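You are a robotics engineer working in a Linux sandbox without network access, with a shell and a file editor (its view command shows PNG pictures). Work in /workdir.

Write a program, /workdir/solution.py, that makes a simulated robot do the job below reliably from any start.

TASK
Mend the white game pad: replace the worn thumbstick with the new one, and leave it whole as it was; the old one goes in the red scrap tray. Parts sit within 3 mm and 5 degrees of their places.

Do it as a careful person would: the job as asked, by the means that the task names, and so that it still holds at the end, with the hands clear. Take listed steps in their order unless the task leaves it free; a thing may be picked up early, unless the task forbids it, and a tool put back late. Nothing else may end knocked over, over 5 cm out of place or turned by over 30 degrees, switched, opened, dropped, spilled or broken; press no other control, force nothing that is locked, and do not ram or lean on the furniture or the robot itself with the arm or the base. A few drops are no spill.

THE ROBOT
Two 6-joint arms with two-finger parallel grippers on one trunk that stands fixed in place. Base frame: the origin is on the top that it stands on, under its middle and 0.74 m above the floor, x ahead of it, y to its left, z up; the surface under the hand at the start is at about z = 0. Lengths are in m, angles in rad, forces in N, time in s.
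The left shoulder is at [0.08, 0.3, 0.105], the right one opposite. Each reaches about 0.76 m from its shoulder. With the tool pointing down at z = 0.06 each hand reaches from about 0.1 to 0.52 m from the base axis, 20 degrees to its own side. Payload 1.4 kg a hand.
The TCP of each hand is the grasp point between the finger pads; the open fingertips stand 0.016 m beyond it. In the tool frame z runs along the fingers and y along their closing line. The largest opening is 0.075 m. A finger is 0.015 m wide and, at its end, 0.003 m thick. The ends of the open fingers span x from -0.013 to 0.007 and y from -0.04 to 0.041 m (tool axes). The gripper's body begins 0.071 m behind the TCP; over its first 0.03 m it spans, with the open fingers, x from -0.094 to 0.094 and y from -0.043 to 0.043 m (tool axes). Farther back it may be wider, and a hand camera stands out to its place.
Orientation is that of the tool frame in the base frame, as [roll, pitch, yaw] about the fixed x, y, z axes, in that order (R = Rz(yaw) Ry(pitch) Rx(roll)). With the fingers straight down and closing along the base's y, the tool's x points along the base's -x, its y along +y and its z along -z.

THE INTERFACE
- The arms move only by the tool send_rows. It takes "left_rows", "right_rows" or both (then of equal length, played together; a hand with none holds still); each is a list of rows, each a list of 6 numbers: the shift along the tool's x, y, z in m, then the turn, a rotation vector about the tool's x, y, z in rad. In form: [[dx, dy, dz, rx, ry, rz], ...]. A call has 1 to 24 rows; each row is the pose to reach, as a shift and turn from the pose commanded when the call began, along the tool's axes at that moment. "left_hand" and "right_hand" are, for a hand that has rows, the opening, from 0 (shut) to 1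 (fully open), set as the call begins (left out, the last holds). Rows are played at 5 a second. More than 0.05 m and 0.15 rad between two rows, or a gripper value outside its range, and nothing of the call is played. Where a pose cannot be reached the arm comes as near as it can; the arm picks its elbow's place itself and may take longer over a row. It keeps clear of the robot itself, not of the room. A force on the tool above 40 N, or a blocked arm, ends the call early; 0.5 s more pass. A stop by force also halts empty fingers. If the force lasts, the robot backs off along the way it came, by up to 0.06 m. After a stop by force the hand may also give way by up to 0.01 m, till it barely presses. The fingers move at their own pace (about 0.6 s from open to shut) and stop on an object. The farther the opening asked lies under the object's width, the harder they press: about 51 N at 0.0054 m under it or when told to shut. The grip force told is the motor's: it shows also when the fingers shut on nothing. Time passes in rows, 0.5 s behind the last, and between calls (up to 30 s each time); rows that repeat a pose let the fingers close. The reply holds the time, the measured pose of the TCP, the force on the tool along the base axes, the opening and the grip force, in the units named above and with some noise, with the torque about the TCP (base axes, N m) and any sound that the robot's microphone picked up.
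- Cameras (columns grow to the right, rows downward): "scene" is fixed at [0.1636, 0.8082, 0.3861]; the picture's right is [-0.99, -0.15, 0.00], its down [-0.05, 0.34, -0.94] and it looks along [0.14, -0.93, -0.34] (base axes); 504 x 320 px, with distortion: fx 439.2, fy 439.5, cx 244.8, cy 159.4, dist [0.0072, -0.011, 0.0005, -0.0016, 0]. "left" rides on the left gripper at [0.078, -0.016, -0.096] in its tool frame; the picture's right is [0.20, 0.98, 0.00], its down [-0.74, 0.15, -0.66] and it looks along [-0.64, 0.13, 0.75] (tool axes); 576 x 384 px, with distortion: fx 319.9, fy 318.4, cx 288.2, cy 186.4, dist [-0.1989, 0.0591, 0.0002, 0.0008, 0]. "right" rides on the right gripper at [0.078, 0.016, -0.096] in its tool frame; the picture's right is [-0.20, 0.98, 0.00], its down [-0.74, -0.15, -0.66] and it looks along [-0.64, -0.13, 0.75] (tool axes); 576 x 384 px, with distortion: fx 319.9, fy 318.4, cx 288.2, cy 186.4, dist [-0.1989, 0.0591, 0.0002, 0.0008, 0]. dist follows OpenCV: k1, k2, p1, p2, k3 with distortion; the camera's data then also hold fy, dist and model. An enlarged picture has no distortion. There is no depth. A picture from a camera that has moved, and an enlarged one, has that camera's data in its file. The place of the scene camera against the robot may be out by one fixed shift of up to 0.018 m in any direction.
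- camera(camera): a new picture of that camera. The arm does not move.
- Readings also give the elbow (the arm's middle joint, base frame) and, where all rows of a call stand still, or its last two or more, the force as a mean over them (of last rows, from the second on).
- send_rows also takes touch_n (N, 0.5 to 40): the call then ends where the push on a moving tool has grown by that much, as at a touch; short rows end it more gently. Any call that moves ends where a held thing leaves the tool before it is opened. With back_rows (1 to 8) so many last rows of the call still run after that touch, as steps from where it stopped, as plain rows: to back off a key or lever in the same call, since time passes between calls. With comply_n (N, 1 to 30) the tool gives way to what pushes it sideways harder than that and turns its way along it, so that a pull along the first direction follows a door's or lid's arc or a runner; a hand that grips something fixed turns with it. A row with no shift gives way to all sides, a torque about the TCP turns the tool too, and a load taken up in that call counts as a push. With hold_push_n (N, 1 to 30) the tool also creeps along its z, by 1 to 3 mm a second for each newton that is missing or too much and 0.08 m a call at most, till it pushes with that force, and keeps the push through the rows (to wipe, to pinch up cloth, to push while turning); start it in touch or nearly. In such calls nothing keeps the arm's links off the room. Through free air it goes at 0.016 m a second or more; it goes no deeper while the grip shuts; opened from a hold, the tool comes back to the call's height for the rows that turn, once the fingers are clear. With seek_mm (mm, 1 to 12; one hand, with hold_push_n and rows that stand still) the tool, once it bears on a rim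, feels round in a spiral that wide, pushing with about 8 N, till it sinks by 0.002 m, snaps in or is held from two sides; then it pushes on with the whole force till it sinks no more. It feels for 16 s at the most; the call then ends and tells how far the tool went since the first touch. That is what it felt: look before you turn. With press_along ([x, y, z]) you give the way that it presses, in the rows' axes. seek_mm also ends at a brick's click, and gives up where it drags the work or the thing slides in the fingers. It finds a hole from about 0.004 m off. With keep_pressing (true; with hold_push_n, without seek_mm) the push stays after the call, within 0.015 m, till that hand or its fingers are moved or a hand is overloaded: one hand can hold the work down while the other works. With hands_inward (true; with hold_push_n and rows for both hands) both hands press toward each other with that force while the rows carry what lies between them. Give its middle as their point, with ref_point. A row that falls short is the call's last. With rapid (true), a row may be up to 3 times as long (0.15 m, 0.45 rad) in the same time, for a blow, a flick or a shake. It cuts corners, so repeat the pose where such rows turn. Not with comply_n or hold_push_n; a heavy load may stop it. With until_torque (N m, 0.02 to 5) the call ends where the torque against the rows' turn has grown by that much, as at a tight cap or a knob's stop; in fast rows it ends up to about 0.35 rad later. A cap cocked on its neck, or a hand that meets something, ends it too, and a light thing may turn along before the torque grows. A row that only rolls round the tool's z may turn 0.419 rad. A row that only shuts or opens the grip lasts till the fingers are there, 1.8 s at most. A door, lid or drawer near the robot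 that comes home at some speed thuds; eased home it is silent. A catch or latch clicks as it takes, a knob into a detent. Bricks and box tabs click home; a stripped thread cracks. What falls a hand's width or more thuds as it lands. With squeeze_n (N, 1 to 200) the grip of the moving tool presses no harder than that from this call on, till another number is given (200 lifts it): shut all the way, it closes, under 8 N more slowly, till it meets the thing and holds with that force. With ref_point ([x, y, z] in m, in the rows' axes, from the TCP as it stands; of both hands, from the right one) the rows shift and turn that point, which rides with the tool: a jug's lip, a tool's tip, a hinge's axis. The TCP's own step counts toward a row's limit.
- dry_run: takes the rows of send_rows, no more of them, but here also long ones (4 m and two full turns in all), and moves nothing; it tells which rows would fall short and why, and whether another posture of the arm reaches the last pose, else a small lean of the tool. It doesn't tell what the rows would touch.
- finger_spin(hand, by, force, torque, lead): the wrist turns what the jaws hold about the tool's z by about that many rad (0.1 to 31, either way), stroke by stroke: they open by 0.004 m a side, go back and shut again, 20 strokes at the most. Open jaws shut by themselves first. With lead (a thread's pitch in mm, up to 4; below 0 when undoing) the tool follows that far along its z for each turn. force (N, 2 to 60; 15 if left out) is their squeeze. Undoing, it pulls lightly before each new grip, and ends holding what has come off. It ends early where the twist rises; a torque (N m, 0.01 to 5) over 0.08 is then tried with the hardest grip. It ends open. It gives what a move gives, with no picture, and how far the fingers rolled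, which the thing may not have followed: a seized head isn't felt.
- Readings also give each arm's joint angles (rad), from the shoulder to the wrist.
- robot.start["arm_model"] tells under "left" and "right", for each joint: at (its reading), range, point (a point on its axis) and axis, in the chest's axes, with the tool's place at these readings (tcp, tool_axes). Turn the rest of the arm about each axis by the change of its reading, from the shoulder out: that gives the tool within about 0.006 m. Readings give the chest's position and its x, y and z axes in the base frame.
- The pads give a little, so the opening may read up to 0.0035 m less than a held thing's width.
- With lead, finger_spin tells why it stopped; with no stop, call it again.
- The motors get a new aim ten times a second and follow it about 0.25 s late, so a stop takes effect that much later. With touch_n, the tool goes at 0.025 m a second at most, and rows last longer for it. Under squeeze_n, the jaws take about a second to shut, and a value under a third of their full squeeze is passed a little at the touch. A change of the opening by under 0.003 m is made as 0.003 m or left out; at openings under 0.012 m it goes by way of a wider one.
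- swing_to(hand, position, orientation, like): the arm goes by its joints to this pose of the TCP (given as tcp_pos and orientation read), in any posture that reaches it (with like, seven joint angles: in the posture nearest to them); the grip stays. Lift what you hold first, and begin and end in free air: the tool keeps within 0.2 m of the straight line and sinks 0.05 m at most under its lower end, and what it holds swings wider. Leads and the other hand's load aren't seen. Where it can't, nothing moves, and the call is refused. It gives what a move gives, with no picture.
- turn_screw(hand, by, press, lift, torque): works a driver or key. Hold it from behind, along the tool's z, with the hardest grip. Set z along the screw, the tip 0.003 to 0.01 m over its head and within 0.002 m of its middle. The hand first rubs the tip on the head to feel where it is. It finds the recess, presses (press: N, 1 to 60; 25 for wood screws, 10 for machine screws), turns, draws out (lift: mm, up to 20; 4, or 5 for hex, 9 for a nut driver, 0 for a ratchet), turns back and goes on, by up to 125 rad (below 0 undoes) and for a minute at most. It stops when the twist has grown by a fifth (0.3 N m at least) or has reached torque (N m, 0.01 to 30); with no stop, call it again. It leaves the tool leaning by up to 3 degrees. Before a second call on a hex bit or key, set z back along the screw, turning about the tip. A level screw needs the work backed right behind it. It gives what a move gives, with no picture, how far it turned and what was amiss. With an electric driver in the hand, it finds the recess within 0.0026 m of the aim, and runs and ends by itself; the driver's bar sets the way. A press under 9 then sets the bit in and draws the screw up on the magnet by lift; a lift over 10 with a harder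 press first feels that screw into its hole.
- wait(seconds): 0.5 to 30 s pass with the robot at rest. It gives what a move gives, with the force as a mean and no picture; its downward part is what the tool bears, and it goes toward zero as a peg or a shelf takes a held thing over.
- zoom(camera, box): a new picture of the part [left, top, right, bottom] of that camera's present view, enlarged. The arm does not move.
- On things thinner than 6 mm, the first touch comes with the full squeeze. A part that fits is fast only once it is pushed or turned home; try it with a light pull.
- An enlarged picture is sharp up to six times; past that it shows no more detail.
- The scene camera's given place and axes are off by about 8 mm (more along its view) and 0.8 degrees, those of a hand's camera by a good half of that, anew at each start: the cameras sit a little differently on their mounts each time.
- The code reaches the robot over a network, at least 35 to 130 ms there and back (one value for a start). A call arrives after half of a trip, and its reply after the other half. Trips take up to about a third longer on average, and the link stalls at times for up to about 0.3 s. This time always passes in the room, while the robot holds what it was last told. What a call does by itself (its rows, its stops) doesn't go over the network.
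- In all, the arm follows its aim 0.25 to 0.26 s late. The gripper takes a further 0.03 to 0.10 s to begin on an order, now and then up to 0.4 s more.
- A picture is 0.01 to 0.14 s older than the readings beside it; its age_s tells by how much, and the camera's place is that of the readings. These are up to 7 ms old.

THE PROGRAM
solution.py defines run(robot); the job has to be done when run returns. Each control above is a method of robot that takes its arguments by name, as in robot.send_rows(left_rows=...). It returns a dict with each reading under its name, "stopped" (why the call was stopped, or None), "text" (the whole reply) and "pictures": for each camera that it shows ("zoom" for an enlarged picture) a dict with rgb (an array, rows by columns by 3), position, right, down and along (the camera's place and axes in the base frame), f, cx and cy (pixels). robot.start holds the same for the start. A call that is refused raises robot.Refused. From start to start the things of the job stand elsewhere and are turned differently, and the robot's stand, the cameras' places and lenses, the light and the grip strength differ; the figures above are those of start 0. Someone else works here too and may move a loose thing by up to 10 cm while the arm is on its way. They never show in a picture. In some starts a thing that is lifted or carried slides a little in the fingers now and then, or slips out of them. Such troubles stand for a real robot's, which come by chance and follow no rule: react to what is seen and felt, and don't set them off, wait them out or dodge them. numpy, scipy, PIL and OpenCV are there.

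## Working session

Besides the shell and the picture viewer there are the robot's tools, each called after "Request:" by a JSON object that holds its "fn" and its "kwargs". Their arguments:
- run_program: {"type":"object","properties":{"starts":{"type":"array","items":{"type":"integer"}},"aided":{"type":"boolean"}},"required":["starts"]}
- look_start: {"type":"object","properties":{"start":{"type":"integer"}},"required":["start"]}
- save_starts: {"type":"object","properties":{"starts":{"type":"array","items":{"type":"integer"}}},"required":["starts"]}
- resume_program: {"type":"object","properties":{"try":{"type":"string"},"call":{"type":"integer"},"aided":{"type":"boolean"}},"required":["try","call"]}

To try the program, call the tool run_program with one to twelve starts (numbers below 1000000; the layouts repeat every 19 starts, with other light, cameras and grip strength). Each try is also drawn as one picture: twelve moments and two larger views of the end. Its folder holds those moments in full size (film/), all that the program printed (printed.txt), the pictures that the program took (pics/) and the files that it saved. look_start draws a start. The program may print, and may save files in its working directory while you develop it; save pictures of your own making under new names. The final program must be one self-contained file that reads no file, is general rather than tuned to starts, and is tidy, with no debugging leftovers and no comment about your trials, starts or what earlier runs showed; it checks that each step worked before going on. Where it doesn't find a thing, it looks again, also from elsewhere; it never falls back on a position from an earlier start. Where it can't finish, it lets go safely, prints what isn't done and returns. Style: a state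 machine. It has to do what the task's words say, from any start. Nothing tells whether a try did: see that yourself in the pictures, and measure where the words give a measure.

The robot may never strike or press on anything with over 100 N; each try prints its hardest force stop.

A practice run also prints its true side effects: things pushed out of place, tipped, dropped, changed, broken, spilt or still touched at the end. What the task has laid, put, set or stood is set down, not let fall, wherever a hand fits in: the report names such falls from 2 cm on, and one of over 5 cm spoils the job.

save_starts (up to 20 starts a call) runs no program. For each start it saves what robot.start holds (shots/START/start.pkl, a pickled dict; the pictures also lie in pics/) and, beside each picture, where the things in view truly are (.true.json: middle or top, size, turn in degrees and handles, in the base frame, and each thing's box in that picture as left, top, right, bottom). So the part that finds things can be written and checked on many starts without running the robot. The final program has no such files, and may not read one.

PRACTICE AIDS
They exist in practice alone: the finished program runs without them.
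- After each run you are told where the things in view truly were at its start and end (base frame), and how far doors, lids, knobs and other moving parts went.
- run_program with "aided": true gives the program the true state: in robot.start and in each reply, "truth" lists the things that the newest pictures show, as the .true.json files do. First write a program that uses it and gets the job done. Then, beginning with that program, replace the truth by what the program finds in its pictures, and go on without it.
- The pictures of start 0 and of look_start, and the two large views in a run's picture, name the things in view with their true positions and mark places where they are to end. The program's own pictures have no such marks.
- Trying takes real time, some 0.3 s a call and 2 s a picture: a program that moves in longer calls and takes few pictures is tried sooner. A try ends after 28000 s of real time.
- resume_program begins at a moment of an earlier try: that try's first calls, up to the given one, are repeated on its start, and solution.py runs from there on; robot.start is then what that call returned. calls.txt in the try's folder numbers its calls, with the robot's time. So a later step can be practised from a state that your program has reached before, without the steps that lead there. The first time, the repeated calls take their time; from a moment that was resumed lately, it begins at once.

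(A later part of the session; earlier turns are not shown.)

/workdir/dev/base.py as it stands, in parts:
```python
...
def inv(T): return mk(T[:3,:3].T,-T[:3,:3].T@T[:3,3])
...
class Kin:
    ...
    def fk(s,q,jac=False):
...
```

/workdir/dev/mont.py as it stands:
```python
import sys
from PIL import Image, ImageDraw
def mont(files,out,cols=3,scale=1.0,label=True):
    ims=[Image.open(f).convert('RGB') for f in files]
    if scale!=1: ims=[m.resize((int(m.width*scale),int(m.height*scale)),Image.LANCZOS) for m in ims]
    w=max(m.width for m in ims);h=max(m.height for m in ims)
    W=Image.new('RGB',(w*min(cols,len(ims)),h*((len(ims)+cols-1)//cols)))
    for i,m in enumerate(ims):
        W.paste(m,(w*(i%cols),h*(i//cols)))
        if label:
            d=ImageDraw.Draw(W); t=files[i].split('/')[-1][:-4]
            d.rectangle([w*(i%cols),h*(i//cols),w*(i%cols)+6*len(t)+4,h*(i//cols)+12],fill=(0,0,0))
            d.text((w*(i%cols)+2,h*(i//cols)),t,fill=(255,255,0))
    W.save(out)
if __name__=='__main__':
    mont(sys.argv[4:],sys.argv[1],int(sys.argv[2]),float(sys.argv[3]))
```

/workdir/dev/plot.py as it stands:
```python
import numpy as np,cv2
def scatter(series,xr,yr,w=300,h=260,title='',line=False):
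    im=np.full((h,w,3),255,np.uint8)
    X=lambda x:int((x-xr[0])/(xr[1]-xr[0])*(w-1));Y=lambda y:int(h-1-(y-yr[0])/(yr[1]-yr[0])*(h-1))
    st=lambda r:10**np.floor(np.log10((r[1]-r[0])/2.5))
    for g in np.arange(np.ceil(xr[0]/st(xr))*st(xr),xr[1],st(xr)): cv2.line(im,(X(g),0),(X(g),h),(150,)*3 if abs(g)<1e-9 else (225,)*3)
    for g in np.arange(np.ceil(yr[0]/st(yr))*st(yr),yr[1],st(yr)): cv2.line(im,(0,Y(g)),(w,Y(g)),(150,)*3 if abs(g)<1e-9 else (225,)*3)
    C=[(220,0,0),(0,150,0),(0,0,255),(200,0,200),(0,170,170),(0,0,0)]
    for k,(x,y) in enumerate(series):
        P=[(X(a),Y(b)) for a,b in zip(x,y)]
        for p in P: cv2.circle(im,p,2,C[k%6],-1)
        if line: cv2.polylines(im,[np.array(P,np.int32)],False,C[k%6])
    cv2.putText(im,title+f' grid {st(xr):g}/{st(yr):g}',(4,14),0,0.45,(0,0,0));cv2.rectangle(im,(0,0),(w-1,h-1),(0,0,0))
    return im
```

```bash
cd /workdir && cat src/d_view.py dev/lib.py dev/model0.py
```

```text
# --------------------------------------------------------------------------
# Pictures, and fitting edge models to them.
# --------------------------------------------------------------------------
# How the colour changes from outside to inside of an edge, by look (R, G, B).
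CONTRASTS = np.array([(0, 0, 0), (-.33, -.34, -.33), (.33, .34, .33), (-.9, .7, .6), (.6, .5, -1.),
                      (-1., -.2, .7), (.9, -.45, -.75), (-.5, .1, -.5), (.7, -.8, -.5)])


class View:
    """An enlarged (so undistorted) picture with its camera's pose in some frame."""

    def __init__(self, picture, camera, cover=()):
        self.rgb = picture["rgb"]
        self.image = cv2.GaussianBlur(self.rgb.astype(np.float32), (0, 0), 0.8)
        self.focal = float(picture["f"])
        self.centre = np.array([picture["cx"], picture["cy"]], float) - 0.5
        self.size = np.array(self.rgb.shape[1::-1])
        self.camera = camera
        self.cover = cover  # convex bodies in front, as planes in the camera's frame

    def project(self, local):
        return local[..., :2] / np.maximum(local[..., 2:], 1.0) * self.focal + self.centre

    def pixels(self, points):
        return self.project(apply(inv(self.camera), points))

    def rays(self, pixels):
        pixels = np.asarray(pixels, float)
        local = np.concatenate([(pixels - self.centre) / self.focal, np.ones_like(pixels[..., :1])], -1)
        return unit(local @ self.camera[:3, :3].T)

    def on_level(self, pixels, z):
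        rays = self.rays(pixels)
        return self.camera[:3, 3] + rays * (z - self.camera[2, 3]) / np.minimum(rays[..., 2:], -1e-3)

    def shows(self, local, margin=4):
        """Which points (camera frame) lie in the picture and not behind the fingers."""
        pixels = self.project(local)
        seen = ((pixels > margin) & (pixels < self.size - 1 - margin)).all(1) & (local[:, 2] > 20)
        for planes in self.cover:
            slope = local @ planes[:, :3].T
            limit = -planes[:, 3] / np.where(np.abs(slope) < 1e-9, 1e-9, slope)
            enter = np.where(slope < 0, limit, 0).max(1)
            leave = np.where(slope >= 0, limit, 1).min(1).clip(None, 1)
            seen &= enter >= leave
        return seen

    def sample(self, pixels, image=None):
        pixels = np.ascontiguousarray(pixels, np.float32)
        return cv2.remap(self.image if image is None else image, pixels, None, cv2.INTER_LINEAR,
                         borderMode=cv2.BORDER_REPLICATE)


class Trace:
    """The contour of a shape as one view should show it."""

    def __init__(self, view, shape, frame, others=None):
        self.view = view
        eye = view.camera[:3, 3]
        index, looks = shape.contour(apply(inv(frame), eye))
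        points = shape.edges[index, :3]
        keep = view.shows(apply(inv(view.camera) @ frame, points))
        if others is not None:
            keep &= ~others.hides(apply(frame, points), eye)
        self.index, self.looks = index[keep], looks[keep]
        self.edges = shape.edges[self.index]
        self.update(frame)

    def update(self, frame):
        into = inv(self.view.camera) @ frame
        points = self.edges[:, :3]
        self.local = apply(into, points)
        self.pixels = self.view.project(self.local)
        along = self.view.project(apply(into, points + 0.1 * self.edges[:, 3:6])) - self.pixels
        out = self.view.project(apply(into, points + 0.1 * self.edges[:, 12:15])) - self.pixels
        normals = unit(along[:, ::-1] * (1, -1))
        self.normals = normals * np.where(np.sum(normals * out, 1) < 0, -1, 1)[:, None]
        self.lengths = np.minimum(np.linalg.norm(along, axis=1) * 10 * self.edges[:, 15], 12)

    def jacobian(self, frame):
        """Change of each piece's place along its normal with a twist in the shape's frame."""
        depth = self.local[:, 2:]
        gradient = np.c_[self.normals, -np.sum(self.normals * self.local[:, :2] / depth, 1)]
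        gradient = (gradient * self.view.focal / depth) @ (inv(self.view.camera) @ frame)[:3, :3]
        return np.c_[gradient, np.cross(self.edges[:, :3], gradient)]

    def responses(self, reach):
        """Edge strength across each piece, raw and as a share of the brightness there."""
        steps = np.arange(-reach - 2, reach + 3)
        across = self.pixels[:, None] + self.normals[:, None] * steps[:, None]
        side = self.normals[:, None, ::-1] * (1.3, -1.3)
        colours = sum(self.view.sample(across + k * side) for k in (-1, 0, 1)) / 3
        change = (colours[:, :-2] - colours[:, 2:]) / 2
        raw = np.where((self.looks == ANY)[:, None], np.sqrt(np.mean(change ** 2, 2)),
                       np.einsum("nkc,nc->nk", change, CONTRASTS[self.looks]))
        return raw, raw / (colours[:, 1:-1].mean(2) + 45)

    def measure(self, reach):
        """Offset of the likeliest edge from each piece, and how clear that edge is (0 to 1)."""
        raw, share = self.responses(reach)
        before, middle, after = raw[:, :-2], raw[:, 1:-1], raw[:, 2:]
        steps = np.arange(-reach, reach + 1)
        clear = np.tanh(np.maximum(share[:, 1:-1] - 0.006, 0) / 0.06)
        clear *= (middle >= before) & (middle > after)
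        best = np.argmax(clear * np.exp(-0.7 * (steps / reach) ** 2), 1)
        pick = np.arange(len(best)), best
        bend = np.minimum(before[pick] - 2 * middle[pick] + after[pick], -1e-6)
        fine = np.clip((before[pick] - after[pick]) / (2 * bend), -0.5, 0.5)
        return steps[best] + fine, clear[pick]


class Fit:
    """A fitted pose, the share of the contour that the pictures bear out, and its spread."""

    def __init__(self, frame, score=0.0, length=0.0, spread=np.full(6, np.inf)):
        self.frame, self.score, self.length, self.spread = frame, score, length, spread


def refine(views, shape, frame, sigma, others=None, reaches=(10, 7, 5, 3, 3, 2), centre=None):
    """Moves a shape's pose onto the edges in the views; sigma holds it near `centre`."""
    centre = frame if centre is None else centre
    prior = np.diag(1 / np.asarray(sigma, float) ** 2)
    for reach in reaches:
        traces = [t for t in (Trace(v, shape, frame, others) for v in views) if len(t.index)]
        if sum(len(t.index) for t in traces) < 12:
            return Fit(frame)
        offsets, clear = np.hstack([t.measure(reach) for t in traces])
        slopes = np.vstack([t.jacobian(frame) for t in traces])
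        lengths = np.hstack([t.lengths for t in traces])
        drift, step = twist(inv(centre) @ frame), np.zeros(6)
        for scale in (0.6, 0.45, 0.3, 0.3):
            error = (offsets - slopes @ step) / (scale * reach)
            weight = clear * lengths / 12 / (1 + error ** 2) ** 2 / (0.3 * reach) ** 2
            normal = slopes.T @ (slopes * weight[:, None]) + prior
            step = np.linalg.solve(normal, slopes.T @ (offsets * weight) - prior @ drift)
        frame = frame @ from_twist(step)
    support = np.minimum(clear * 2, 1) * np.exp(-((offsets - slopes @ step) / 1.3) ** 2)
    return Fit(frame, support @ lengths / lengths.sum(), lengths.sum(),
               np.sqrt(np.diag(np.linalg.inv(normal))))


def edge_maps(view, shrink):
    """Coarse edge strength along x and y for every look."""
    small = cv2.resize(view.image, None, fx=1 / shrink, fy=1 / shrink, interpolation=cv2.INTER_AREA)
    small = cv2.GaussianBlur(small, (0, 0), 0.7)
    level = small.mean(2, keepdims=True) + 45
    slopes = [cv2.Sobel(small, cv2.CV_32F, *order, scale=-1 / 8) / level for order in ((1, 0), (0, 1))]
    contrasts = np.vstack([CONTRASTS[LIGHT], CONTRASTS[1:]]).astype(np.float32)
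    maps = np.stack([s @ contrasts.T for s in slopes], -1)
    strength = np.linalg.norm(maps, axis=-1, keepdims=True) + 1e-6
    return maps / strength * np.tanh(np.maximum(strength - 0.008, 0) / 0.08)


def search(view, shape, frames, reach, others=None, shrink=3, keep=3):
    """Slides each pose across the picture by up to `reach` mm; the best matches first."""
    maps = edge_maps(view, shrink)
    rows, columns = maps.shape[:2]
    found = []
    for frame in frames:
        trace = Trace(view, shape, frame, others)
        if len(trace.index) < 12:
            continue
        total = np.cumsum(trace.lengths)
        pick = np.searchsorted(total, np.linspace(0, total[-1], 162)[1:-1])
        depth = np.median(trace.local[:, 2])
        span = int(np.clip(reach * view.focal / depth / shrink, 1, 70))
        cells = np.round((trace.pixels[pick] + 0.5) / shrink - 0.5).astype(int)
        score = np.zeros((2 * span + 1, 2 * span + 1), np.float32)
        for (u, v), normal, look in zip(cells, trace.normals[pick], trace.looks[pick]):
            top, left = max(v - span, 0), max(u - span, 0)
            bottom, right = min(v + span + 1, rows), min(u + span + 1, columns)
            match = maps[top:bottom, left:right, look] @ normal.astype(np.float32)
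            score[top - v + span:bottom - v + span, left - u + span:right - u + span] += (
                match * match if look == ANY else match * np.abs(match.clip(-0.5)))
        v, u = np.unravel_index(np.argmax(score), score.shape)
        slide = np.array([u - span, v - span, 0]) * shrink * depth / view.focal
        found.append((score[v, u] / len(pick), shifted(frame, view.camera[:3, :3] @ slide)))
    return [frame for _, frame in sorted(found, key=lambda item: -item[0])[:keep]]


import pickle,json,sys,time,glob,os
for f in ('a_geom','b_shape','d_view'): exec(open(f'/workdir/src/{f}.py').read())
np.set_printoptions(precision=3,suppress=True,linewidth=200)
def campose(p):
    R=Rotation.from_matrix(np.c_[p['right'],p['down'],p['along']]).as_matrix()
    return pose(np.array(p['position'])*1000,R)
def toolpose(r,side): return pose(np.array(r[side+'_tcp_pos'])*1000,Rotation.from_euler('xyz',r[side+'_orientation']).as_matrix())
COL=[(255,0,255),(255,0,0),(0,255,0),(255,128,0),(0,0,255),(255,255,0),(0,255,255),(255,255,255),(0,255,255)]
def draw(view,items,k=2):
    im=cv2.resize(view.rgb,None,fx=k,fy=k,interpolation=cv2.INTER_CUBIC)
    for it in items:
        t=Trace(view,*it)
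        for p,l in zip(t.pixels,t.looks): cv2.circle(im,tuple(int(x) for x in np.round(((p+0.5)*k-0.5)*16)),int(8*k) if k>1 else 10,COL[l],-1,cv2.LINE_AA,4)
    return im
def grid(ims,out,cols=3):
    h=max(i.shape[0] for i in ims);w=max(i.shape[1] for i in ims)
    W=np.zeros((h*((len(ims)+cols-1)//cols),w*min(cols,len(ims)),3),np.uint8)
    for i,m in enumerate(ims): W[h*(i//cols):h*(i//cols)+m.shape[0],w*(i%cols):w*(i%cols)+m.shape[1]]=m
    cv2.imwrite(out,W[...,::-1])
def bundle(P,free,items,reaches=(8,8,5,5,3,3,2,2),psig=1.5,verbose=True):
    """items: list of dict(views, build(P)->Shape, frame, others)"""
    P=dict(P);P00=dict(P)
    for reach in reaches:
        cache={}
        def get(b):
            if b not in cache:
                S=b(P);D=[]
                for k in free:
                    for eps in (1e-3,-1e-3):
                        Q=dict(P);Q[k]+=eps;S2=b(Q)
                        if len(S2.edges)==len(S.edges): break
                    D.append((S2.edges[:,:3]-S.edges[:,:3])/eps if len(S2.edges)==len(S.edges) else 0*S.edges[:,:3])
                cache[b]=(S,np.array(D))
            return cache[b]
        n=len(free);N=n+6*len(items);blocks=[]
        for i,it in enumerate(items):
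            for v in it['views']:
                S,D=get(getattr(v,'build',None) or it['build'])
                t=Trace(v,S,it['frame'],it.get('others'))
                if len(t.index)<3: continue
                o,c=t.measure(reach);J=t.jacobian(it['frame'])
                A=np.zeros((len(o),N));A[:,n+6*i:n+6*i+6]=J
                A[:,:n]=np.einsum('knc,nc->nk',D[:,t.index],J[:,:3])
                blocks.append((A,o,c*t.lengths/12))
        A=np.vstack([b[0] for b in blocks]);o=np.hstack([b[1] for b in blocks]);c=np.hstack([b[2] for b in blocks])
        x=np.zeros(N);pr=np.r_[np.full(n,1/psig**2),np.hstack([1/np.array(it.get('sigma',[10,10,10,.1,.1,.1]))**2 for it in items])]
        for sc in (0.6,0.45,0.3,0.3):
            w=c/(1+((o-A@x)/(sc*reach))**2)**2/(0.3*reach)**2
            H=A.T@(A*w[:,None])+np.diag(pr);x=np.linalg.solve(H,A.T@(o*w))
        for j,k in enumerate(free): P[k]=max(P[k]+x[j],0.1) if k[-1] in 'f' else P[k]+x[j]
        for i,it in enumerate(items): it['frame']=it['frame']@from_twist(x[n+6*i:n+6*i+6])
    sd=np.sqrt(np.diag(np.linalg.inv(H)))
    if verbose: print(' '.join(f'{k}={P[k]:.2f}({sd[j]:.2f})' for j,k in enumerate(free)),'medres',np.median(np.abs(o-A@x)[c>0.1]))
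    return P
FING=dict(tip=[(6,0,15.5),(-9,0,15.5),(6,3,15.5),(-9,3,15.5),(13,0,-12),(-24,0,-12),(13,8,-12),(-24,8,-12)],
 base=[(11,0,-5),(-20,0,-5),(11,6,-5),(-20,6,-5),(24,0,-60),(-70,0,-60),(24,25,-60),(-70,25,-60)])
def cover(width,cam_in_tool,grow=2.0):
    out=[]
    for k in(-1,1):
        for pts in FING.values():
            p=(np.array(pts,float)+(0,width/2,0))*(1,k,1)
            pl=ConvexHull(apply(inv(cam_in_tool),p)).equations.copy();pl[:,3]-=grow;out.append(pl)
    return out
P0=dict(pw=132,pd=58,pr=6,pf=2.5,hs=10.5,sx=26,sy=-7,px=51,py=9,rx=8,ry=14,rw=8,rd=4,rz=46.3,
 cr=8.5,cz0=54,cz=62,cf=0.5,t0=4.3,t1=6.3,tz=62.2,dr=12,dz=55,df=0.5,br=3.3,bo=6.8,bz=57,bf=0.4,xs=11.5,xw=4.2,xz=56,xf=0.6,
 b1x=66,b1y=31,b2x=84,b2y=-80,b3x=52,b3y=-82,b4x=36,b4y=-30,b1r=8,b2r=14,b3r=14,b4r=5,bz1=20,bf1=2.5,bf0=2.5)
def m_body(P):
    s=Shape()
    c=[(P['b4x'],P['b4y']),(P['b3x'],P['b3y']),(P['b2x'],P['b2y']),(P['b1x'],P['b1y'])]
    r=[P['b4r'],P['b3r'],P['b2r'],P['b1r']]
    s.loft(polygon(c+[(-x,y) for x,y in c[::-1]],r+r[::-1],2.5),wall(6,P['bz1'],P['bf1'],P['bf0']),DARK)
    for k in(-1,1): s.block(circle(17,k*62,-52),20,30)
    return s
def m_plate(P):
    s=Shape();o=oblong(P['pw'],P['pd'],P['pr'],step=2.5)
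    s.loft(o,wall(20,46,P['pf']),ANY,solid=False)
    hs=[circle(P['hs'],k*P['sx'],P['sy']) for k in(-1,1)]
    for h in hs: s.loft(hole(h),wall(44,46),LIGHT,crease=LIGHT,foot=False,solid=False)
    s.block(o,44,46,hs,shrink=P['pf']+0.3);s.block(o,20,44,[oblong(P['pw']-4,P['pd']-4,4)],shrink=0.4)
    for k in(-1,1): s.paint(oblong(P['rw'],P['rd'],0.3,k*P['rx'],P['ry'],1),P['rz'],DARK)
    return s
def m_stick(P,worn):
    s=Shape()
    s.loft(circle(P['cr']),wall(P['cz0'],P['cz'],P['cf']),ANY if worn else DARK)
    if not worn:
        s.paint(circle(P['t1']),P['tz'],TEAL);s.paint(hole(circle(P['t0'])),P['tz'],TEAL)
    return s
def m_disc(P):
    s=Shape();s.loft(circle(P['dr']),wall(46,P['dz'],P['df']),BLUE)
    for a in range(4): s.loft(circle(P['br'],P['bo']*np.cos(a*PI/2),P['bo']*np.sin(a*PI/2),20),wall(P['dz'],P['bz'],P['bf']),YELLOW)
    return s
def m_cross(P):
    s=Shape();a,b=P['xs'],P['xw']
    c=[apply(flat(0,0,0,k*PI/2),(x,y,0))[:2] for k in range(4) for x,y in((a,-b),(a,b),(b,b))]
    s.loft(polygon(c,[P['xf'],P['xf'],0.05]*4,1),wall(46,P['xz'],P['xf']),DARK)
    return s
def whole(P):
    return m_body(P)+m_plate(P)+m_stick(P,1).placed(flat(-P['sx'],P['sy'],0))+m_stick(P,0).placed(flat(P['sx'],P['sy'],0))+m_disc(P).placed(flat(P['px'],P['py'],0))+m_cross(P).placed(flat(-P['px'],P['py'],0))
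```

```bash
cd /workdir && cat dev/base.py dev/e5.py dev/t4.py dev/t6.py
```

```text
import numpy as np, pickle, cv2
from scipy.spatial.transform import Rotation as Rot
np.set_printoptions(precision=4,suppress=True,linewidth=200)
def rv2R(v): return Rot.from_rotvec(v).as_matrix()
def R2rv(R): return Rot.from_matrix(R).as_rotvec()
def mk(R,p):
    T=np.eye(4);T[:3,:3]=R;T[:3,3]=p;return T
def inv(T): return mk(T[:3,:3].T,-T[:3,:3].T@T[:3,3])
def Rz(a): return rv2R([0,0,a])
def Ry(a): return rv2R([0,a,0])
def Rx(a): return rv2R([a,0,0])
DOWN=np.diag([-1.,1,-1])
def down(p,yaw=0,tilt=0): return mk(Rz(yaw)@Ry(-tilt)@DOWN,p)
class Kin:
    def __init__(s,m,chest=(0,0,0.105)):
        idx=[0,1,3,4,5,6]
        s.at=np.array(m['at'])[idx];s.rng=np.array(m['range'])[idx]
        s.pt=np.array(m['point'])[idx]+chest;s.ax=np.array(m['axis'])[idx]
        s.ax/=np.linalg.norm(s.ax,axis=1)[:,None]
        s.T0=mk(Rot.from_matrix(np.array(m['tool_axes']).T).as_matrix(),np.array(m['tcp'])+chest)
    def fk(s,q,jac=False):
        T=np.eye(4);A=[];P=[]
        for i in range(6):
            A.append(T[:3,:3]@s.ax[i]);P.append(T[:3,:3]@s.pt[i]+T[:3,3])
            R=cv2.Rodrigues(s.ax[i]*(q[i]-s.at[i]))[0]
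            T=T@mk(R,s.pt[i]-R@s.pt[i])
        T=T@s.T0
        if not jac: return T
        A=np.array(A);P=np.array(P)
        return T,np.vstack([np.cross(A,T[:3,3]-P).T,A.T])
    def ik(s,T,q=None,n=40):
        q=s.at.copy() if q is None else np.array(q,float)
        for _ in range(n):
            F,J=s.fk(q,True)
            e=np.r_[T[:3,3]-F[:3,3],R2rv(T[:3,:3]@F[:3,:3].T)]
            if np.abs(e).max()<1e-7: break
            d=np.linalg.solve(J.T@J+1e-6*np.eye(6),J.T@e)
            q=q+d*min(1,0.4/np.abs(d).max())
        return q,np.abs(e).max()
class Arm:
    def __init__(s,robot,side,log):
        s.r=robot;s.side=side;s.kin=Kin(robot.start['arm_model'][side]);s.last=robot.start;s.log=log
        s.cmd=s.pose()
    def pose(s,r=None):
        r=r or s.last
        return mk(Rot.from_euler('xyz',r[s.side+'_orientation']).as_matrix(),r[s.side+'_tcp_pos'])
    def q(s): return np.array(s.last[s.side+'_joint angles'])[[0,1,3,4,5,6]]
    def F(s): return np.array(s.last[s.side+'_contact_force'])
    def rec(s,r,kind,**kw):
        s.last=r
        s.log.append(dict(side=s.side,kind=kind,cmd=s.cmd.copy(),r={k:v for k,v in r.items() if k not in('pictures',)},**kw))
    def swing(s,T):
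        r=s.r.swing_to(hand=s.side,position=[float(x) for x in T[:3,3]],orientation=[float(x) for x in Rot.from_matrix(T[:3,:3]).as_euler('xyz')])
        s.cmd=T.copy();s.rec(r,'swing');return r
    def rows(s,Ts,hand=None,**kw):
        rows=[]
        for T in Ts:
            D=inv(s.cmd)@T
            rows.append([float(x) for x in np.r_[D[:3,3],R2rv(D[:3,:3])]])
        a={s.side+'_rows':rows}
        if hand is not None: a[s.side+'_hand']=float(hand)
        r=s.r.send_rows(**a,**kw)
        s.cmd=Ts[-1].copy();s.rec(r,'rows',Ts=Ts,kw=kw)
        if r['stopped']: print('STOP',r['stopped'])
        return r
    def move(s,T,step=0.03,rstep=0.12,hold=0,hand=None,**kw):
        dp=T[:3,3]-s.cmd[:3,3];dr=R2rv(T[:3,:3]@s.cmd[:3,:3].T)
        n=int(max(1,np.ceil(np.linalg.norm(dp)/step),np.ceil(np.linalg.norm(dr)/rstep)))
        Ts=[mk(rv2R(dr*k/n)@s.cmd[:3,:3],s.cmd[:3,3]+dp*k/n) for k in range(1,n+1)]+[T]*hold
        for i in range(0,len(Ts),24):
            r=s.rows(Ts[i:i+24],hand,**kw)
            if r['stopped']: break
        return r
    def err(s):
        P=s.pose();return np.r_[(P[:3,3]-s.cmd[:3,3])*1000,np.degrees(R2rv(P[:3,:3]@s.cmd[:3,:3].T))]
    def show(s,t=''):
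        qc,_=s.kin.ik(s.cmd,s.q())
        qm,_=s.kin.ik(s.pose(),s.q())
        print(t,'t%.1f'%s.last['time'],'p',s.pose()[:3,3],'err',np.round(s.err(),1),'dq',np.round((qm-qc)*1000,1),'F',s.F(),s.last[s.side+'_torque'],'w',s.last[s.side+'_grip_width'],s.last[s.side+'_gripper_force'])
def truth(r,name):
    t=r['truth']
    if isinstance(t,dict): t=t['things']
    return [x for x in t if x['name']==name and 'centre' in x]
def pix(p,X):
    d=np.asarray(X)-p['position'];z=d@p['along'];x=d@p['right']/z;y=d@p['down']/z
    if 'dist' in p:
        k=p['dist'];r2=x*x+y*y;s=1+k[0]*r2+k[1]*r2*r2;x=x*s;y=y*s
    return np.array([p['cx']+p['f']*x,p['cy']+p.get('fy',p['f'])*y])
CAMT={'left':[0.078,-0.016,-0.096],'right':[0.078,0.016,-0.096]}
def zoomat(robot,side,u,v,k):
    w=288/k;h=192/k;u=float(np.clip(u,w,576-w));v=float(np.clip(v,h,384-h))
    return robot.zoom(camera=side,box=[u-w,v-h,u+w,v+h])
def camnow(A):
    p=dict(A.r.start['pictures'][A.side]);D=A.pose()@inv(A.pose(A.r.start))
    p['position']=D[:3,:3]@p['position']+D[:3,3]
    for k in('right','down','along'): p[k]=D[:3,:3]@p[k]
    return p
def lookat(A,X,k):
    u,v=pix(camnow(A),X);r=zoomat(A.r,A.side,u,v,k);A.log.append(dict(kind='pic',side=A.side,pic=r['pictures']['zoom'],r={a:b for a,b in A.last.items() if a!='pictures'},cmd=A.cmd.copy(),truth=r.get('truth')));return r
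def run(robot):
    log=[];L=Arm(robot,'left',log)
    rng=np.random.default_rng(1)
    c=np.array([0.376,0.172,0.04])
    T=down([0.385,0.16,0.11],0.1)
    L.swing(T);L.move(T,hold=3)
    q0,_=L.kin.ik(T,L.q());out=[]
    amp=np.array([22,48,40,42,34,30])/1000
    qm=lambda:L.kin.ik(L.pose(),L.q())[0]
    F=L.kin.fk
    def rec(mode,qc):
        r=lookat(L,c,2)
        out.append(dict(mode=mode,qc=qc,q=qm(),qj=L.q(),F=L.F(),tq=L.last['left_torque'],pose=L.pose(),pic=r['pictures']['zoom']))
    rec(-1,q0)
    for i in range(130):
        q=qm()
        if i<70:
            sg=np.where(rng.random(6)<0.5+np.clip((q0-q)/0.06,-.45,.45),1,-1)
            u=sg*amp*rng.uniform(0.0,1,6)
            L.rows([F(q+u)]*3);rec(0,q+u)
        else:
            k=(i-70)
            qc=q0+amp*1.5*(np.abs(((k+12)/48)%1-0.5)*4-1)*np.array([1,-1,1,1,-1,1])
            L.rows([F(qc)]*2);rec(1,qc)
    pickle.dump(out,open('id.pkl','wb'))
exec(open('dev/lib.py').read())
PF=dict(ax=6.3,ay=2.7,az=14.5,bx=6.3,by=5.3,bz=0,cx=13,cy=15,cz=-22,tx=6.5,tz=16,ty=0.5,fx=-5,fz=16,fy=0,gx=-27,gz=-10,gy=0,nx=2.5,nz=15,mx=7,mz=-2,ny=0,uy=0)
def fingers(P,w):
    s=Shape()
    def line(a,b,n1,n2,out,k,t0=0.,t1=1.,n=10):
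        a,b=np.array(a,float),np.array(b,float)
        L=(np.linspace(a+(b-a)*t0,a+(b-a)*t1,n+1)+(0,w/2,0))*(1,k,1)
        m=np.array((1,k,1))
        s._add(L[:-1],L[1:],unit(n1)*m,unit(n2)*m,np.array(out)*m,DARK,-1)
    g=lambda *k:[P[x] for x in k]
    for k in(-1,1):
        A,B,C=g('ax','ay','az'),g('bx','by','bz'),g('cx','cy','cz')
        line(A,B,(1,0,0),(-1,0,0),(0,1,0),k,0.08,0.85,12)
        line([P['tx'],P['ay']-1.9,P['tz']],[P['tx'],P['ay']-0.8,P['tz']],(1,0,0),(-1,0,0),(0,0,1),k,n=4)
        if w>30:
            line([P['tx']-1,P['uy'],P['tz']],g('fx','fy','fz'),(0,-1,0),(0,0,1),(0,-1,0.2),k,0.15,0.85,8)
            line(g('fx','fy','fz'),g('gx','gy','gz'),(0,-1,0),(-1,0,0),(0,-1,0),k,0.1,0.95,12)
    return s
items=[]
for f in sorted(glob.glob('runs/009_*/log.pkl')):
    log=[e for e in pickle.load(open(f,'rb')) if e['kind']=='pic']
    for es in (log[:3],log[3:6]):
        vs=[]
        for e in es:
            side=e['side'];w=e['r'][side+'_grip_width']*1000
            key=f'w{len(items)}_{len(vs)}';PF[key]=0;v=View(e['pic'],inv(toolpose(es[0]['r'],side))@campose(es[0]['pic']));v.build=(lambda w,key:(lambda P:fingers(P,(w if w<70 else 75)+P[key])))(w,key);v.w=w;vs.append(v)
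        fr=search(vs[1],fingers(PF,vs[1].w),[pose((0,0,z)) for z in(-6,-3,0,3,6)],12,shrink=2)[0]
        items.append(dict(views=vs,frame=fr,sigma=[3,3,3,.004,.004,.004]))
        #print(side,[v.w for v in vs],twist(vs[0].camera),twist(fr))
free=['ax','ay','bx','by','fx','fy','uy','gx','gy']+[k for k in PF if k[0]=='w' and k[-1]=='2']
P=bundle(PF,free,items,reaches=(16,16,12,12,8,8,8,5,5,5,3,3,2,2),psig=2)
def recenter(P):
    m=np.mean([it['frame'][:3,3] for it in items],0);print('mean shift',m)
for it in items: print(twist(it['frame'])*[1,1,1,57.3,57.3,57.3],[v.w for v in it['views']])
recenter(P);print(twist(items[0]['views'][0].camera),twist(items[1]['views'][0].camera))
grid([draw(v,[(v.build(P),items[i]['frame'])],1) [:260] for i in (0,3) for v in items[i]['views']],'dev/m.png',3)
pickle.dump(P,open('dev/PF.pkl','wb'))
exec(open('dev/lib.py').read())
PS=dict(bw=24,bh=10,sw=14,sh=4,sz=5,so=12.1,dr=7,dz=10,dh=6,nr=3.5,cr=8.5,cz0=32,cz=41.5,cf=1.5,t0=4.45,t1=6.45,tz=41.7,cb=0.3)
def stick(P):
    s=Shape()
    s.loft(oblong(P['bw'],P['bw'],0.05,step=1),wall(0,P['bh']),ANY,crease=ANY)
    for k in range(4):
        s.paint(oblong(P['sw'],P['sh'],0.05,0,P['sz'],step=0.7),P['so'],TEAL,pose(rotation=rot((0,0,k*PI/2))@rot((PI/2,0,0))))
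    a=np.linspace(0,np.arccos(3.5/7),7)
    s.loft(circle(P['dr'],count=32),[(P['dr']*(1-np.cos(t)),P['dz']+P['dh']*np.sin(t)) for t in a],DARK)
    s.loft(circle(P['nr'],count=24),wall(16,P['cz0']),DARK,foot=False)
    s.loft(circle(P['cr']),wall(P['cz0'],P['cz'],P['cf'],P['cb']),DARK,foot=False)
    s.paint(circle(P['t1']),P['tz'],TEAL);s.paint(hole(circle(P['t0'])),P['tz'],TEAL)
    return s
items=[];S=stick(PS)
for f in sorted(glob.glob('runs/009_*/log.pkl')):
    log=[e for e in pickle.load(open(f,'rb')) if e['kind']=='pic']
    for e in log[6:]:
        tr=e['truth'];tr=tr['things'] if isinstance(tr,dict) else tr
        st=[x for x in tr if x['name']=='thumbstick' and x['centre'][2]<0.03]
        if not st: continue
        st=st[0];F=flat(st['centre'][0]*1000,st['centre'][1]*1000,6,st['yaw']*DEG)
        v=View(e['pic'],campose(e['pic']),cover(75,inv(toolpose(e['r'],'right'))@campose(e['pic']),5))
        fr=search(v,S,[shifted(F,v.camera[:3,2]*d) for d in(-10,0,10)],30)[0]
        ft=refine([v],S,fr,[10,10,10,.1,.1,.1],reaches=(14,10,10,7,7,5,3,3,2))
        if ft.length>1300: items.append(dict(views=[v],build=stick,frame=ft.frame,F=F))
print(len(items))
P=bundle(PS,[k for k in PS if k not in('bw','tz')],items,reaches=(12,12,8,8,8,5,5,5,3,3,3,2,2,2))
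S=stick(P)
for it in items:
    f=refine(it['views'],S,it['frame'],[10,10,10,.1,.1,.1],reaches=(3,2,2));print(round(f.score,2),twist(inv(it['F'])@f.frame)*[1,1,1,57.3,57.3,57.3],f.spread*[1,1,1,57.3,57.3,57.3])
def crop(it,k=1.5):
    im=draw(it['views'][0],[(S,it['frame'])],k);u,v=(it['views'][0].pixels(apply(it['frame'],(0,0,22)))*k).astype(int);u=np.clip(u,190,im.shape[1]-190);v=np.clip(v,240,im.shape[0]-240)
    return im[v-240:v+240,u-190:u+190]
grid([crop(it) for it in items[::5]],'dev/m.png',5)
```

```bash
cd /workdir && ls runs/003_start8 runs/003_start8/pics runs/004_start8/pics runs/008_start2/pics | head -120; cat runs/011_start2/calls.txt | head -12; python3 -c "
import pickle
s=pickle.load(open('shots/0/start.pkl','rb'))
for k,v in s.items():
    if k!='pictures': print(k, v)
"
```

```text
runs/003_start8:
calls.txt
film
film.png
pics
printed.txt
solution.py

runs/003_start8/pics:
000_left.json
000_left.png
000_right.json
000_right.png
000_scene.json
000_scene.png
001_zoom.json
001_zoom.png
002_zoom.json
002_zoom.png
003_zoom.json
003_zoom.png
004_zoom.json
004_zoom.png
005_zoom.json
005_zoom.png
006_zoom.json
006_zoom.png
007_zoom.json
007_zoom.png
008_left.json
008_left.png

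runs/004_start8/pics:
000_left.json
000_left.png
000_right.json
000_right.png
000_scene.json
000_scene.png
001_zoom.json
001_zoom.png
002_zoom.json
002_zoom.png
003_zoom.json
003_zoom.png
004_zoom.json
004_zoom.png
005_zoom.json
005_zoom.png
006_zoom.json
006_zoom.png
007_zoom.json
007_zoom.png
008_zoom.json
008_zoom.png
009_zoom.json
009_zoom.png

runs/008_start2/pics:
000_left.json
000_left.png
000_right.json
000_right.png
000_scene.json
000_scene.png
002_zoom.json
002_zoom.png
006_zoom.json
006_zoom.png
011_zoom.json
011_zoom.png
016_zoom.json
016_zoom.png
020_zoom.json
020_zoom.png
025_zoom.json
025_zoom.png
030_zoom.json
030_zoom.png
035_zoom.json
035_zoom.png
040_zoom.json
040_zoom.png
044_zoom.json
044_zoom.png
049_zoom.json
049_zoom.png
054_zoom.json
054_zoom.png
1 1.0 s swing_to
2 2.4 s send_rows
3 2.4 s zoom
4 3.6 s send_rows
5 3.6 s zoom
6 4.8 s send_rows
7 4.9 s zoom
8 6.0 s send_rows
9 6.1 s zoom
10 7.3 s send_rows
11 7.3 s zoom
12 8.5 s send_rows
stopped None
text time: 0.0
left_tcp_pos: [0.4008, 0.2927, 0.1152]
left_orientation: [-3.122, 0.003, -3.133]
left_contact_force: [-0.4, -0.8, 0.3]
left_torque: [0.03, 0.0, 0.0]
left_grip_width: 0.0749
left_gripper_force: 0.0
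left_joint angles: [0.01, 0.436, 0.0, 1.33, 1.372, 1.552, 0.017]
left_elbow: [0.1919, 0.299, 0.3439]
right_tcp_pos: [0.3992, -0.2934, 0.1224]
right_orientation: [3.126, -0.009, 3.131]
right_contact_force: [-0.7, -0.7, 0.5]
right_torque: [0.05, -0.03, -0.05]
right_grip_width: 0.0749
right_gripper_force: 0.0
right_joint angles: [0.01, 0.445, 0.0, 1.292, 1.414, 1.555, 0.021]
right_elbow: [0.194, -0.2993, 0.3432]
chest position: [-0.0, -0.0, 0.1049]
chest axes: [[1.0, 0.0, 0.0], [0.0, 1.0, 0.0], [0.0, 0.0, 1.0]]
time 0.0
left_tcp_pos [0.4008, 0.2927, 0.1152]
left_orientation [-3.122, 0.003, -3.133]
left_contact_force [-0.4, -0.8, 0.3]
left_torque [0.03, 0.0, 0.0]
left_grip_width 0.0749
left_gripper_force 0.0
left_joint angles [0.01, 0.436, 0.0, 1.33, 1.372, 1.552, 0.017]
left_elbow [0.1919, 0.299, 0.3439]
right_tcp_pos [0.3992, -0.2934, 0.1224]
right_orientation [3.126, -0.009, 3.131]
right_contact_force [-0.7, -0.7, 0.5]
right_torque [0.05, -0.03, -0.05]
right_grip_width 0.0749
right_gripper_force 0.0
right_joint angles [0.01, 0.445, 0.0, 1.292, 1.414, 1.555, 0.021]
right_elbow [0.194, -0.2993, 0.3432]
chest position [-0.0, -0.0, 0.1049]
chest axes [[1.0, 0.0, 0.0], [0.0, 1.0, 0.0], [0.0, 0.0, 1.0]]
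arm_model {'left': {'at': [0.00977, 0.43633, 0.0, 1.32959, 1.37113, 1.5516, 0.0178], 'range': [[-2.58309, 3.01942], [-1.53589, 2.05949], [0.0, 0.0], [0.03491, 3.05433], [-1.53589, 1.53589], [0.03491, 3.10669], [-2.05949, 2.05949]], 'point': [[0.06, 0.3, -0.0409], [0.08, 0.2998, 0.0], [0.08, 0.2998, 0.0], [0.1916, 0.2987, 0.2393], [0.4435, 0.2962, 0.2507], [0.4834, 0.2959, 0.1769], [0.444, 0.2956, 0.1414]], 'axis': [[0.0, 0.0, -1.0], [0.0097, 1.0, 0.0], [0.0, 0.0, 0.0], [0.0097, 1.0, 0.0], [0.0097, 1.0, 0.0], [0.9999, -0.0097, 0.0046], [-0.0044, 0.0192, 0.9998]], 'slides': [False, False, False, False, False, False, False], 'tcp': [0.4006, 0.2927, 0.0102], 'tool_axes': [[-1.0, -0.008, -0.0042], [-0.008, 0.9998, -0.0193], [0.0044, -0.0192, -0.9998]]}, 'right': {'at': [0.0096, 0.44506, 0.0, 1.29137, 1.41337, 1.55579, 0.02007], 'range': [[-2.58309, 3.01942], [-1.53589, 2.05949], [0.0, 0.0], [0.03491, 3.05433], [-1.53589, 1.53589], [0.03491, 3.10669], [-2.05949, 2.05949]], 'point': [[0.06, -0.3, -0.0409], [0.08, -0.2998, 0.0], [0.08, -0.2998, 0.0], [0.1937, -0.2987, 0.2383], [0.4452, -0.2963, 0.2571], [0.4841, -0.2959, 0.1828], [0.4443, -0.2958, 0.1478]], 'axis': [[0.0, 0.0, 1.0], [-0.0096, 1.0, 0.0], [0.0, 0.0, 0.0], [-0.0096, 1.0, 0.0], [-0.0096, 1.0, 0.0], [-0.9999, -0.0096, 0.0082], [-0.0084, 0.015, -0.9999]], 'slides': [False, False, False, False, False, False, False], 'tcp': [0.3992, -0.2933, 0.0172], 'tool_axes': [[-0.9999, 0.0104, 0.0085], [0.0106, 0.9998, 0.0149], [-0.0084, 0.015, -0.9999]]}}
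```

View /workdir/start0/pics/000_left.png

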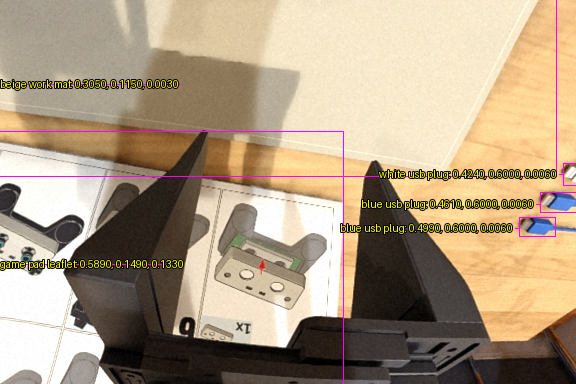

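```bash
cd /workdir && python3 dev/mont.py dev/m.png 3 1 runs/004_start8/pics/00[1-6]_zoom.png && python3 dev/mont.py dev/m2.png 3 1 runs/003_start8/pics/00[1-6]_zoom.png
```

```text
(no output)
```

View /workdir/dev/m.png

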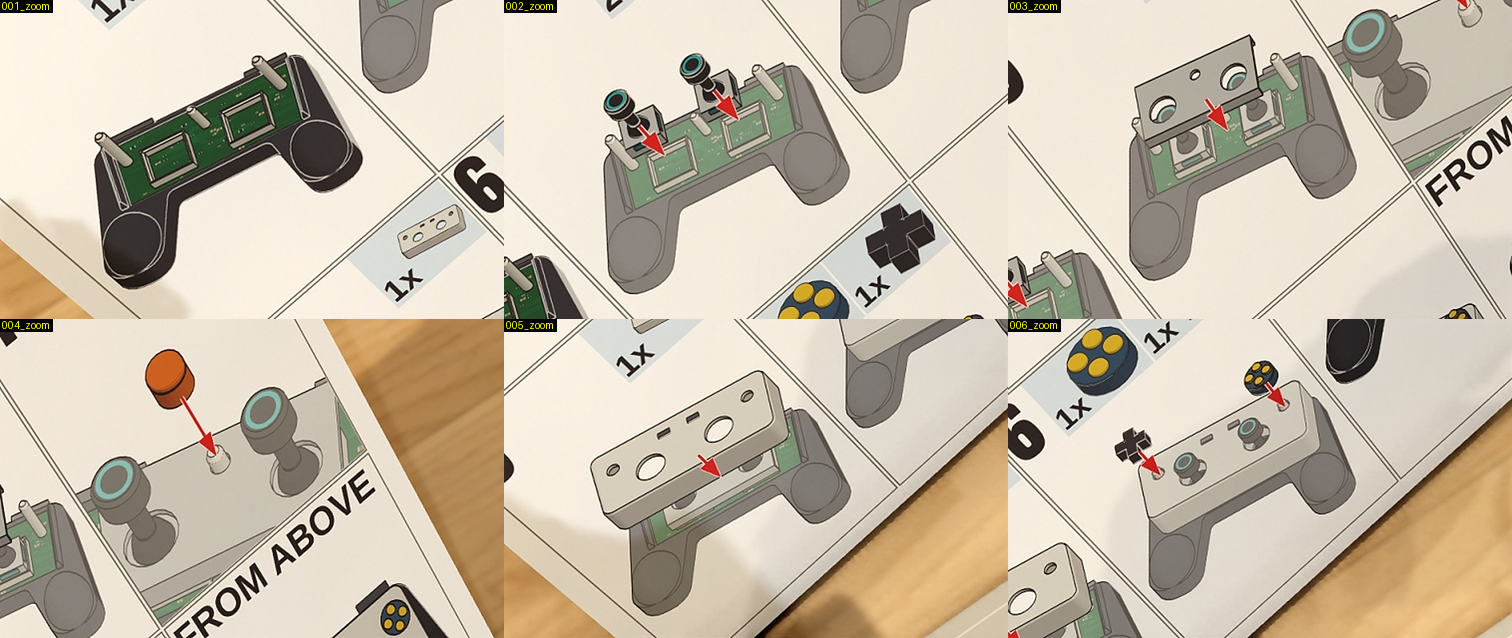

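View /workdir/dev/m2.png

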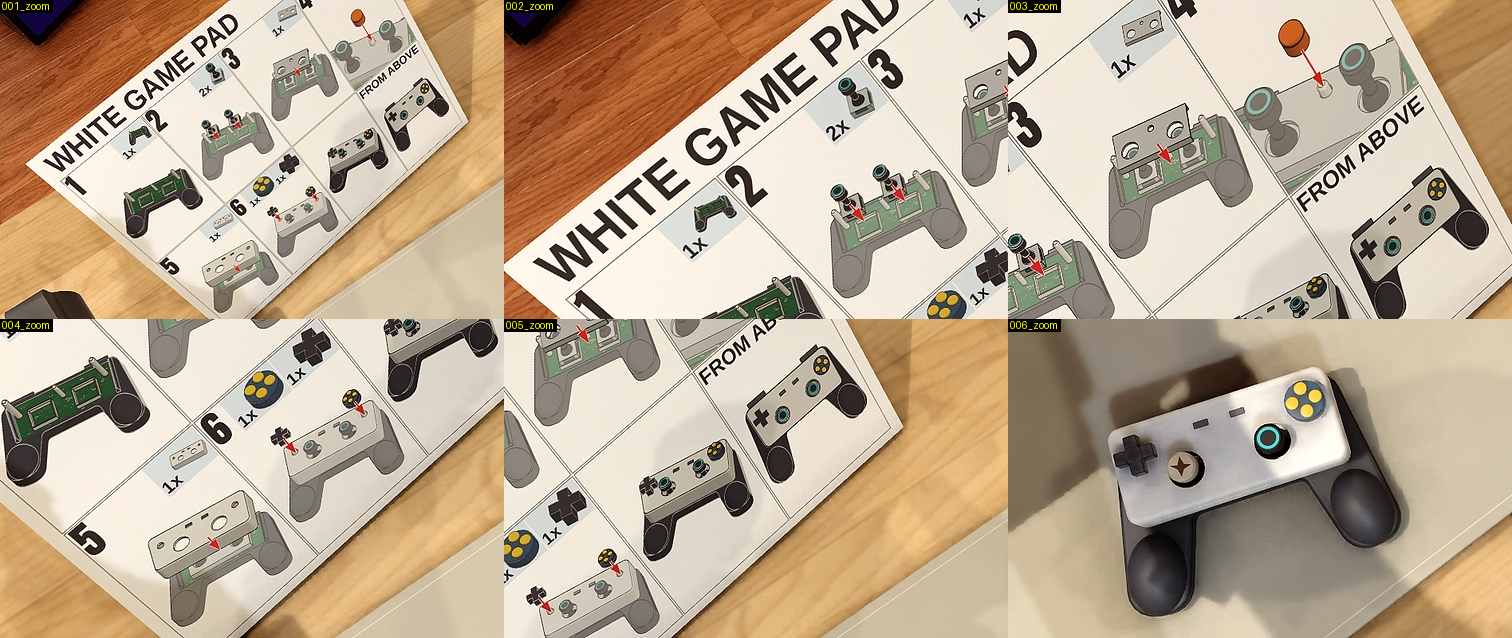

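```bash
cd /workdir && cat dev/t8.py dev/t9.py; cat > dev/t10.py <<'E'
exec(open('dev/base.py').read())
import pickle
for run,st in (('011_start2',2),('010_start2',2)):
    try: out=pickle.load(open(f'runs/{run}/id.pkl','rb'))
    except Exception as e: print(e);continue
    K=Kin(pickle.load(open(f'shots/{st}/start.pkl','rb'))['arm_model']['left'])
    D=[];T=[]
    for e in out:
        _,J=K.fk(e['q'],True)
        T.append(J.T@np.r_[e['F'],e['tq']]);D.append(e['qc']-e['q'])
    D=np.array(D);T=np.array(T)
    for j in range(6):
        A=np.c_[D[:,j],np.ones(len(D))];c=np.linalg.lstsq(A,T[:,j],rcond=None)[0]
        print(j+1,c,np.std(A@c-T[:,j]),np.ptp(D[:,j]))
    print(out[5]['pic']['position'],out[5]['pic']['right'],out[5]['pose'],out[5]['qj'],out[5]['q'])
E
python3 dev/t10.py
```

```text
exec(open('dev/lib.py').read());exec(open('dev/plot.py').read());exec(open('dev/model0.py').read())
B={};exec(open('dev/base.py').read(),B)
K=B['Kin'](pickle.load(open('shots/2/start.pkl','rb'))['arm_model']['left'])
o=pickle.load(open('runs/011_start2/id.pkl','rb'));P=pickle.load(open('dev/P1.pkl','rb'))
S=m_plate(P)+m_stick(P,1).placed(flat(-P['sx'],P['sy'],0))+m_stick(P,0).placed(flat(P['sx'],P['sy'],0))+m_disc(P).placed(flat(P['px'],P['py'],0))+m_cross(P).placed(flat(-P['px'],P['py'],0))
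F=flat(376,172,0,-81*DEG);fr=F
for i,e in enumerate(o):
    T=e['pose'].copy();T[:3,3]*=1000;C=campose(e['pic']);ct=inv(T)@C
    if i==0: ct0=ct
    v=View(e['pic'],C,cover(75,ct,5))
    fr=search(v,S,[fr],25 if i==0 else 6)[0]
    f=refine([v],S,fr,[10,10,10,.1,.1,.1],reaches=(10,7,5,3,3,2,2));fr=f.frame
    Tt=F@inv(fr)@C@inv(ct0);e['true']=Tt.copy();Tt[:3,3]/=1000
    e['qt']=K.ik(Tt,e['q'])[0];e['score']=f.score;del e['pic']
pickle.dump(o,open('dev/id2.pkl','wb'))
exec(open('dev/lib.py').read());exec(open('dev/plot.py').read())
o=pickle.load(open('dev/id2.pkl','rb'))
g=lambda k:np.array([e[k] for e in o])*1000
qc,q,qt=g('qc'),g('q'),g('qt');m=np.array([e['mode'] for e in o]);print(min(e['score'] for e in o),(qt-q).mean(0),(qt-q).std(0))
off=(qt-q).mean(0);qt=qt-off;ims=[];q0=qc[0]
for j in range(6): ims.append(scatter([(qc[m==1,j]-q0[j],q[m==1,j]-q0[j]),(qc[m==1,j]-q0[j],qt[m==1,j]-q0[j])],(-75,75),(-60,60),320,300,f'j{j+1} cmd->read,true',True))
for j in range(6): ims.append(scatter([((qc-q)[m==k,j],(q-qt)[m==k,j]) for k in(0,1)],(-45,45),(-12,12),320,300,f'j{j+1} cmd-read->read-true'))
for j in range(6): ims.append(scatter([((qc[1:]-qt[:-1])[m[1:]==k,j],np.diff(qt,axis=0)[m[1:]==k,j]) for k in(0,1)],(-55,55),(-25,25),320,300,f'j{j+1} cmd-true0->dtrue'))
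grid(ims,'dev/m.png',6)
1 [-43.443   -0.0329] 0.22759281272317727 0.01967129552289998
2 [14.7118  0.3114] 0.6388540177106017 0.07560967487439202
3 [-108.0897   -0.2949] 0.909846884449955 0.05595484992534283
4 [-38.8978   0.1139] 1.3102001043422076 0.06430707670840419
5 [-9.3569  0.0232] 0.11110565729119867 0.03790582284603916
6 [-1.8367 -0.011 ] 0.09278693572497936 0.038807662168313994
[0.3081 0.139  0.2065] [-0.2858  0.9583 -0.0038] [[-0.9958 -0.0846  0.0346  0.3882]
 [-0.0844  0.9964  0.0065  0.1633]
 [-0.035   0.0036 -0.9994  0.1134]
 [ 0.      0.      0.      1.    ]] [0.351 0.456 1.306 1.351 1.588 0.436] [0.3511 0.4546 1.3054 1.3513 1.5889 0.4354]Traceback (most recent call last):
  File "/workdir/dev/t10.py", line 9, in <module>
    _,J=K.fk(e['q'],True)
             ~^^^^^
TypeError: tuple indices must be integers or slices, not str
```

```bash
cd /workdir && cat > dev/t10.py <<'E'
exec(open('dev/base.py').read())
import pickle
out=pickle.load(open(f'runs/011_start2/id.pkl','rb'))
K=Kin(pickle.load(open(f'shots/2/start.pkl','rb'))['arm_model']['left'])
D=np.array([e['qc']-e['q'] for e in out]);W=np.array([np.r_[e['F'],e['tq']] for e in out])
A=np.c_[D,np.ones(len(D))];c=np.linalg.lstsq(A,W,rcond=None)[0]
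print(c.T);print((A@c-W).std(0),W.std(0))
_,J=K.fk(out[0]['q'],True)
print('tau per dq');print(J.T@c.T)
print(np.linalg.inv(J.T))
E
python3 dev/t10.py
```

```text
[[  86.4116 -142.1217  186.2726   21.525    -0.6799   12.2971    0.2342]
 [  45.5968   46.1742  -66.9107   -3.0423   -4.9852    8.1896   -0.0138]
 [  16.1655   17.091   134.1948   -4.7605   -0.1256   10.9292   -0.044 ]
 [   0.8074    0.1806   -0.0913   -1.5472   -4.4071    0.0433   -0.0039]
 [   0.3933    0.5458   -0.0821   -4.6459    1.5438    0.4068   -0.003 ]
 [  -0.4605   -0.064    -0.2314   -0.1095    0.258    -5.1401   -0.0032]]
[1.7109 0.7828 0.995  0.0229 0.0279 0.023 ] [6.0731 1.8292 2.1515 0.054  0.102  0.0712]
tau per dq
[[-26.3778   5.2862  -4.56    -1.9505   1.4392   0.7745  -0.0254]
 [ -4.1873  -6.2194 -42.9029  -3.1581  -0.0424  -3.1464   0.0121]
 [-17.7346  31.1667 -74.249   -8.7454  -0.3187  -3.9315  -0.0462]
 [-14.3748  37.1077 -42.6108 -10.1773  -0.3624  -1.2731  -0.0598]
 [ 12.4068  -1.4473  -2.3231   1.0455  -5.4786   1.6225   0.0097]
 [ -2.1646  -2.541    3.3889   0.0431   0.515   -5.4473  -0.0019]]
[[-0.8984  4.0404 -5.9028  1.8711 -0.008  -0.8984]
 [-2.4108 -1.4977  2.188  -0.6668 -0.0216 -2.4108]
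 [-0.      0.1874 -4.2433  4.0559 -0.     -0.    ]
 [ 0.4011  0.3616 -0.5504  0.5342  0.9406  0.3928]
 [-0.1495  0.9631 -1.2386  1.2141 -0.3505 -0.1464]
 [-0.0989 -0.089   0.1301 -0.0498  0.0081  0.9011]]
```

```bash
cd /workdir && python3 dev/t9.py
```

```text
0.7538389361822512 [ 47.312 -35.219  27.546 -14.555  68.552  58.585] [2.693 2.786 4.455 3.064 2.6   1.454]
```

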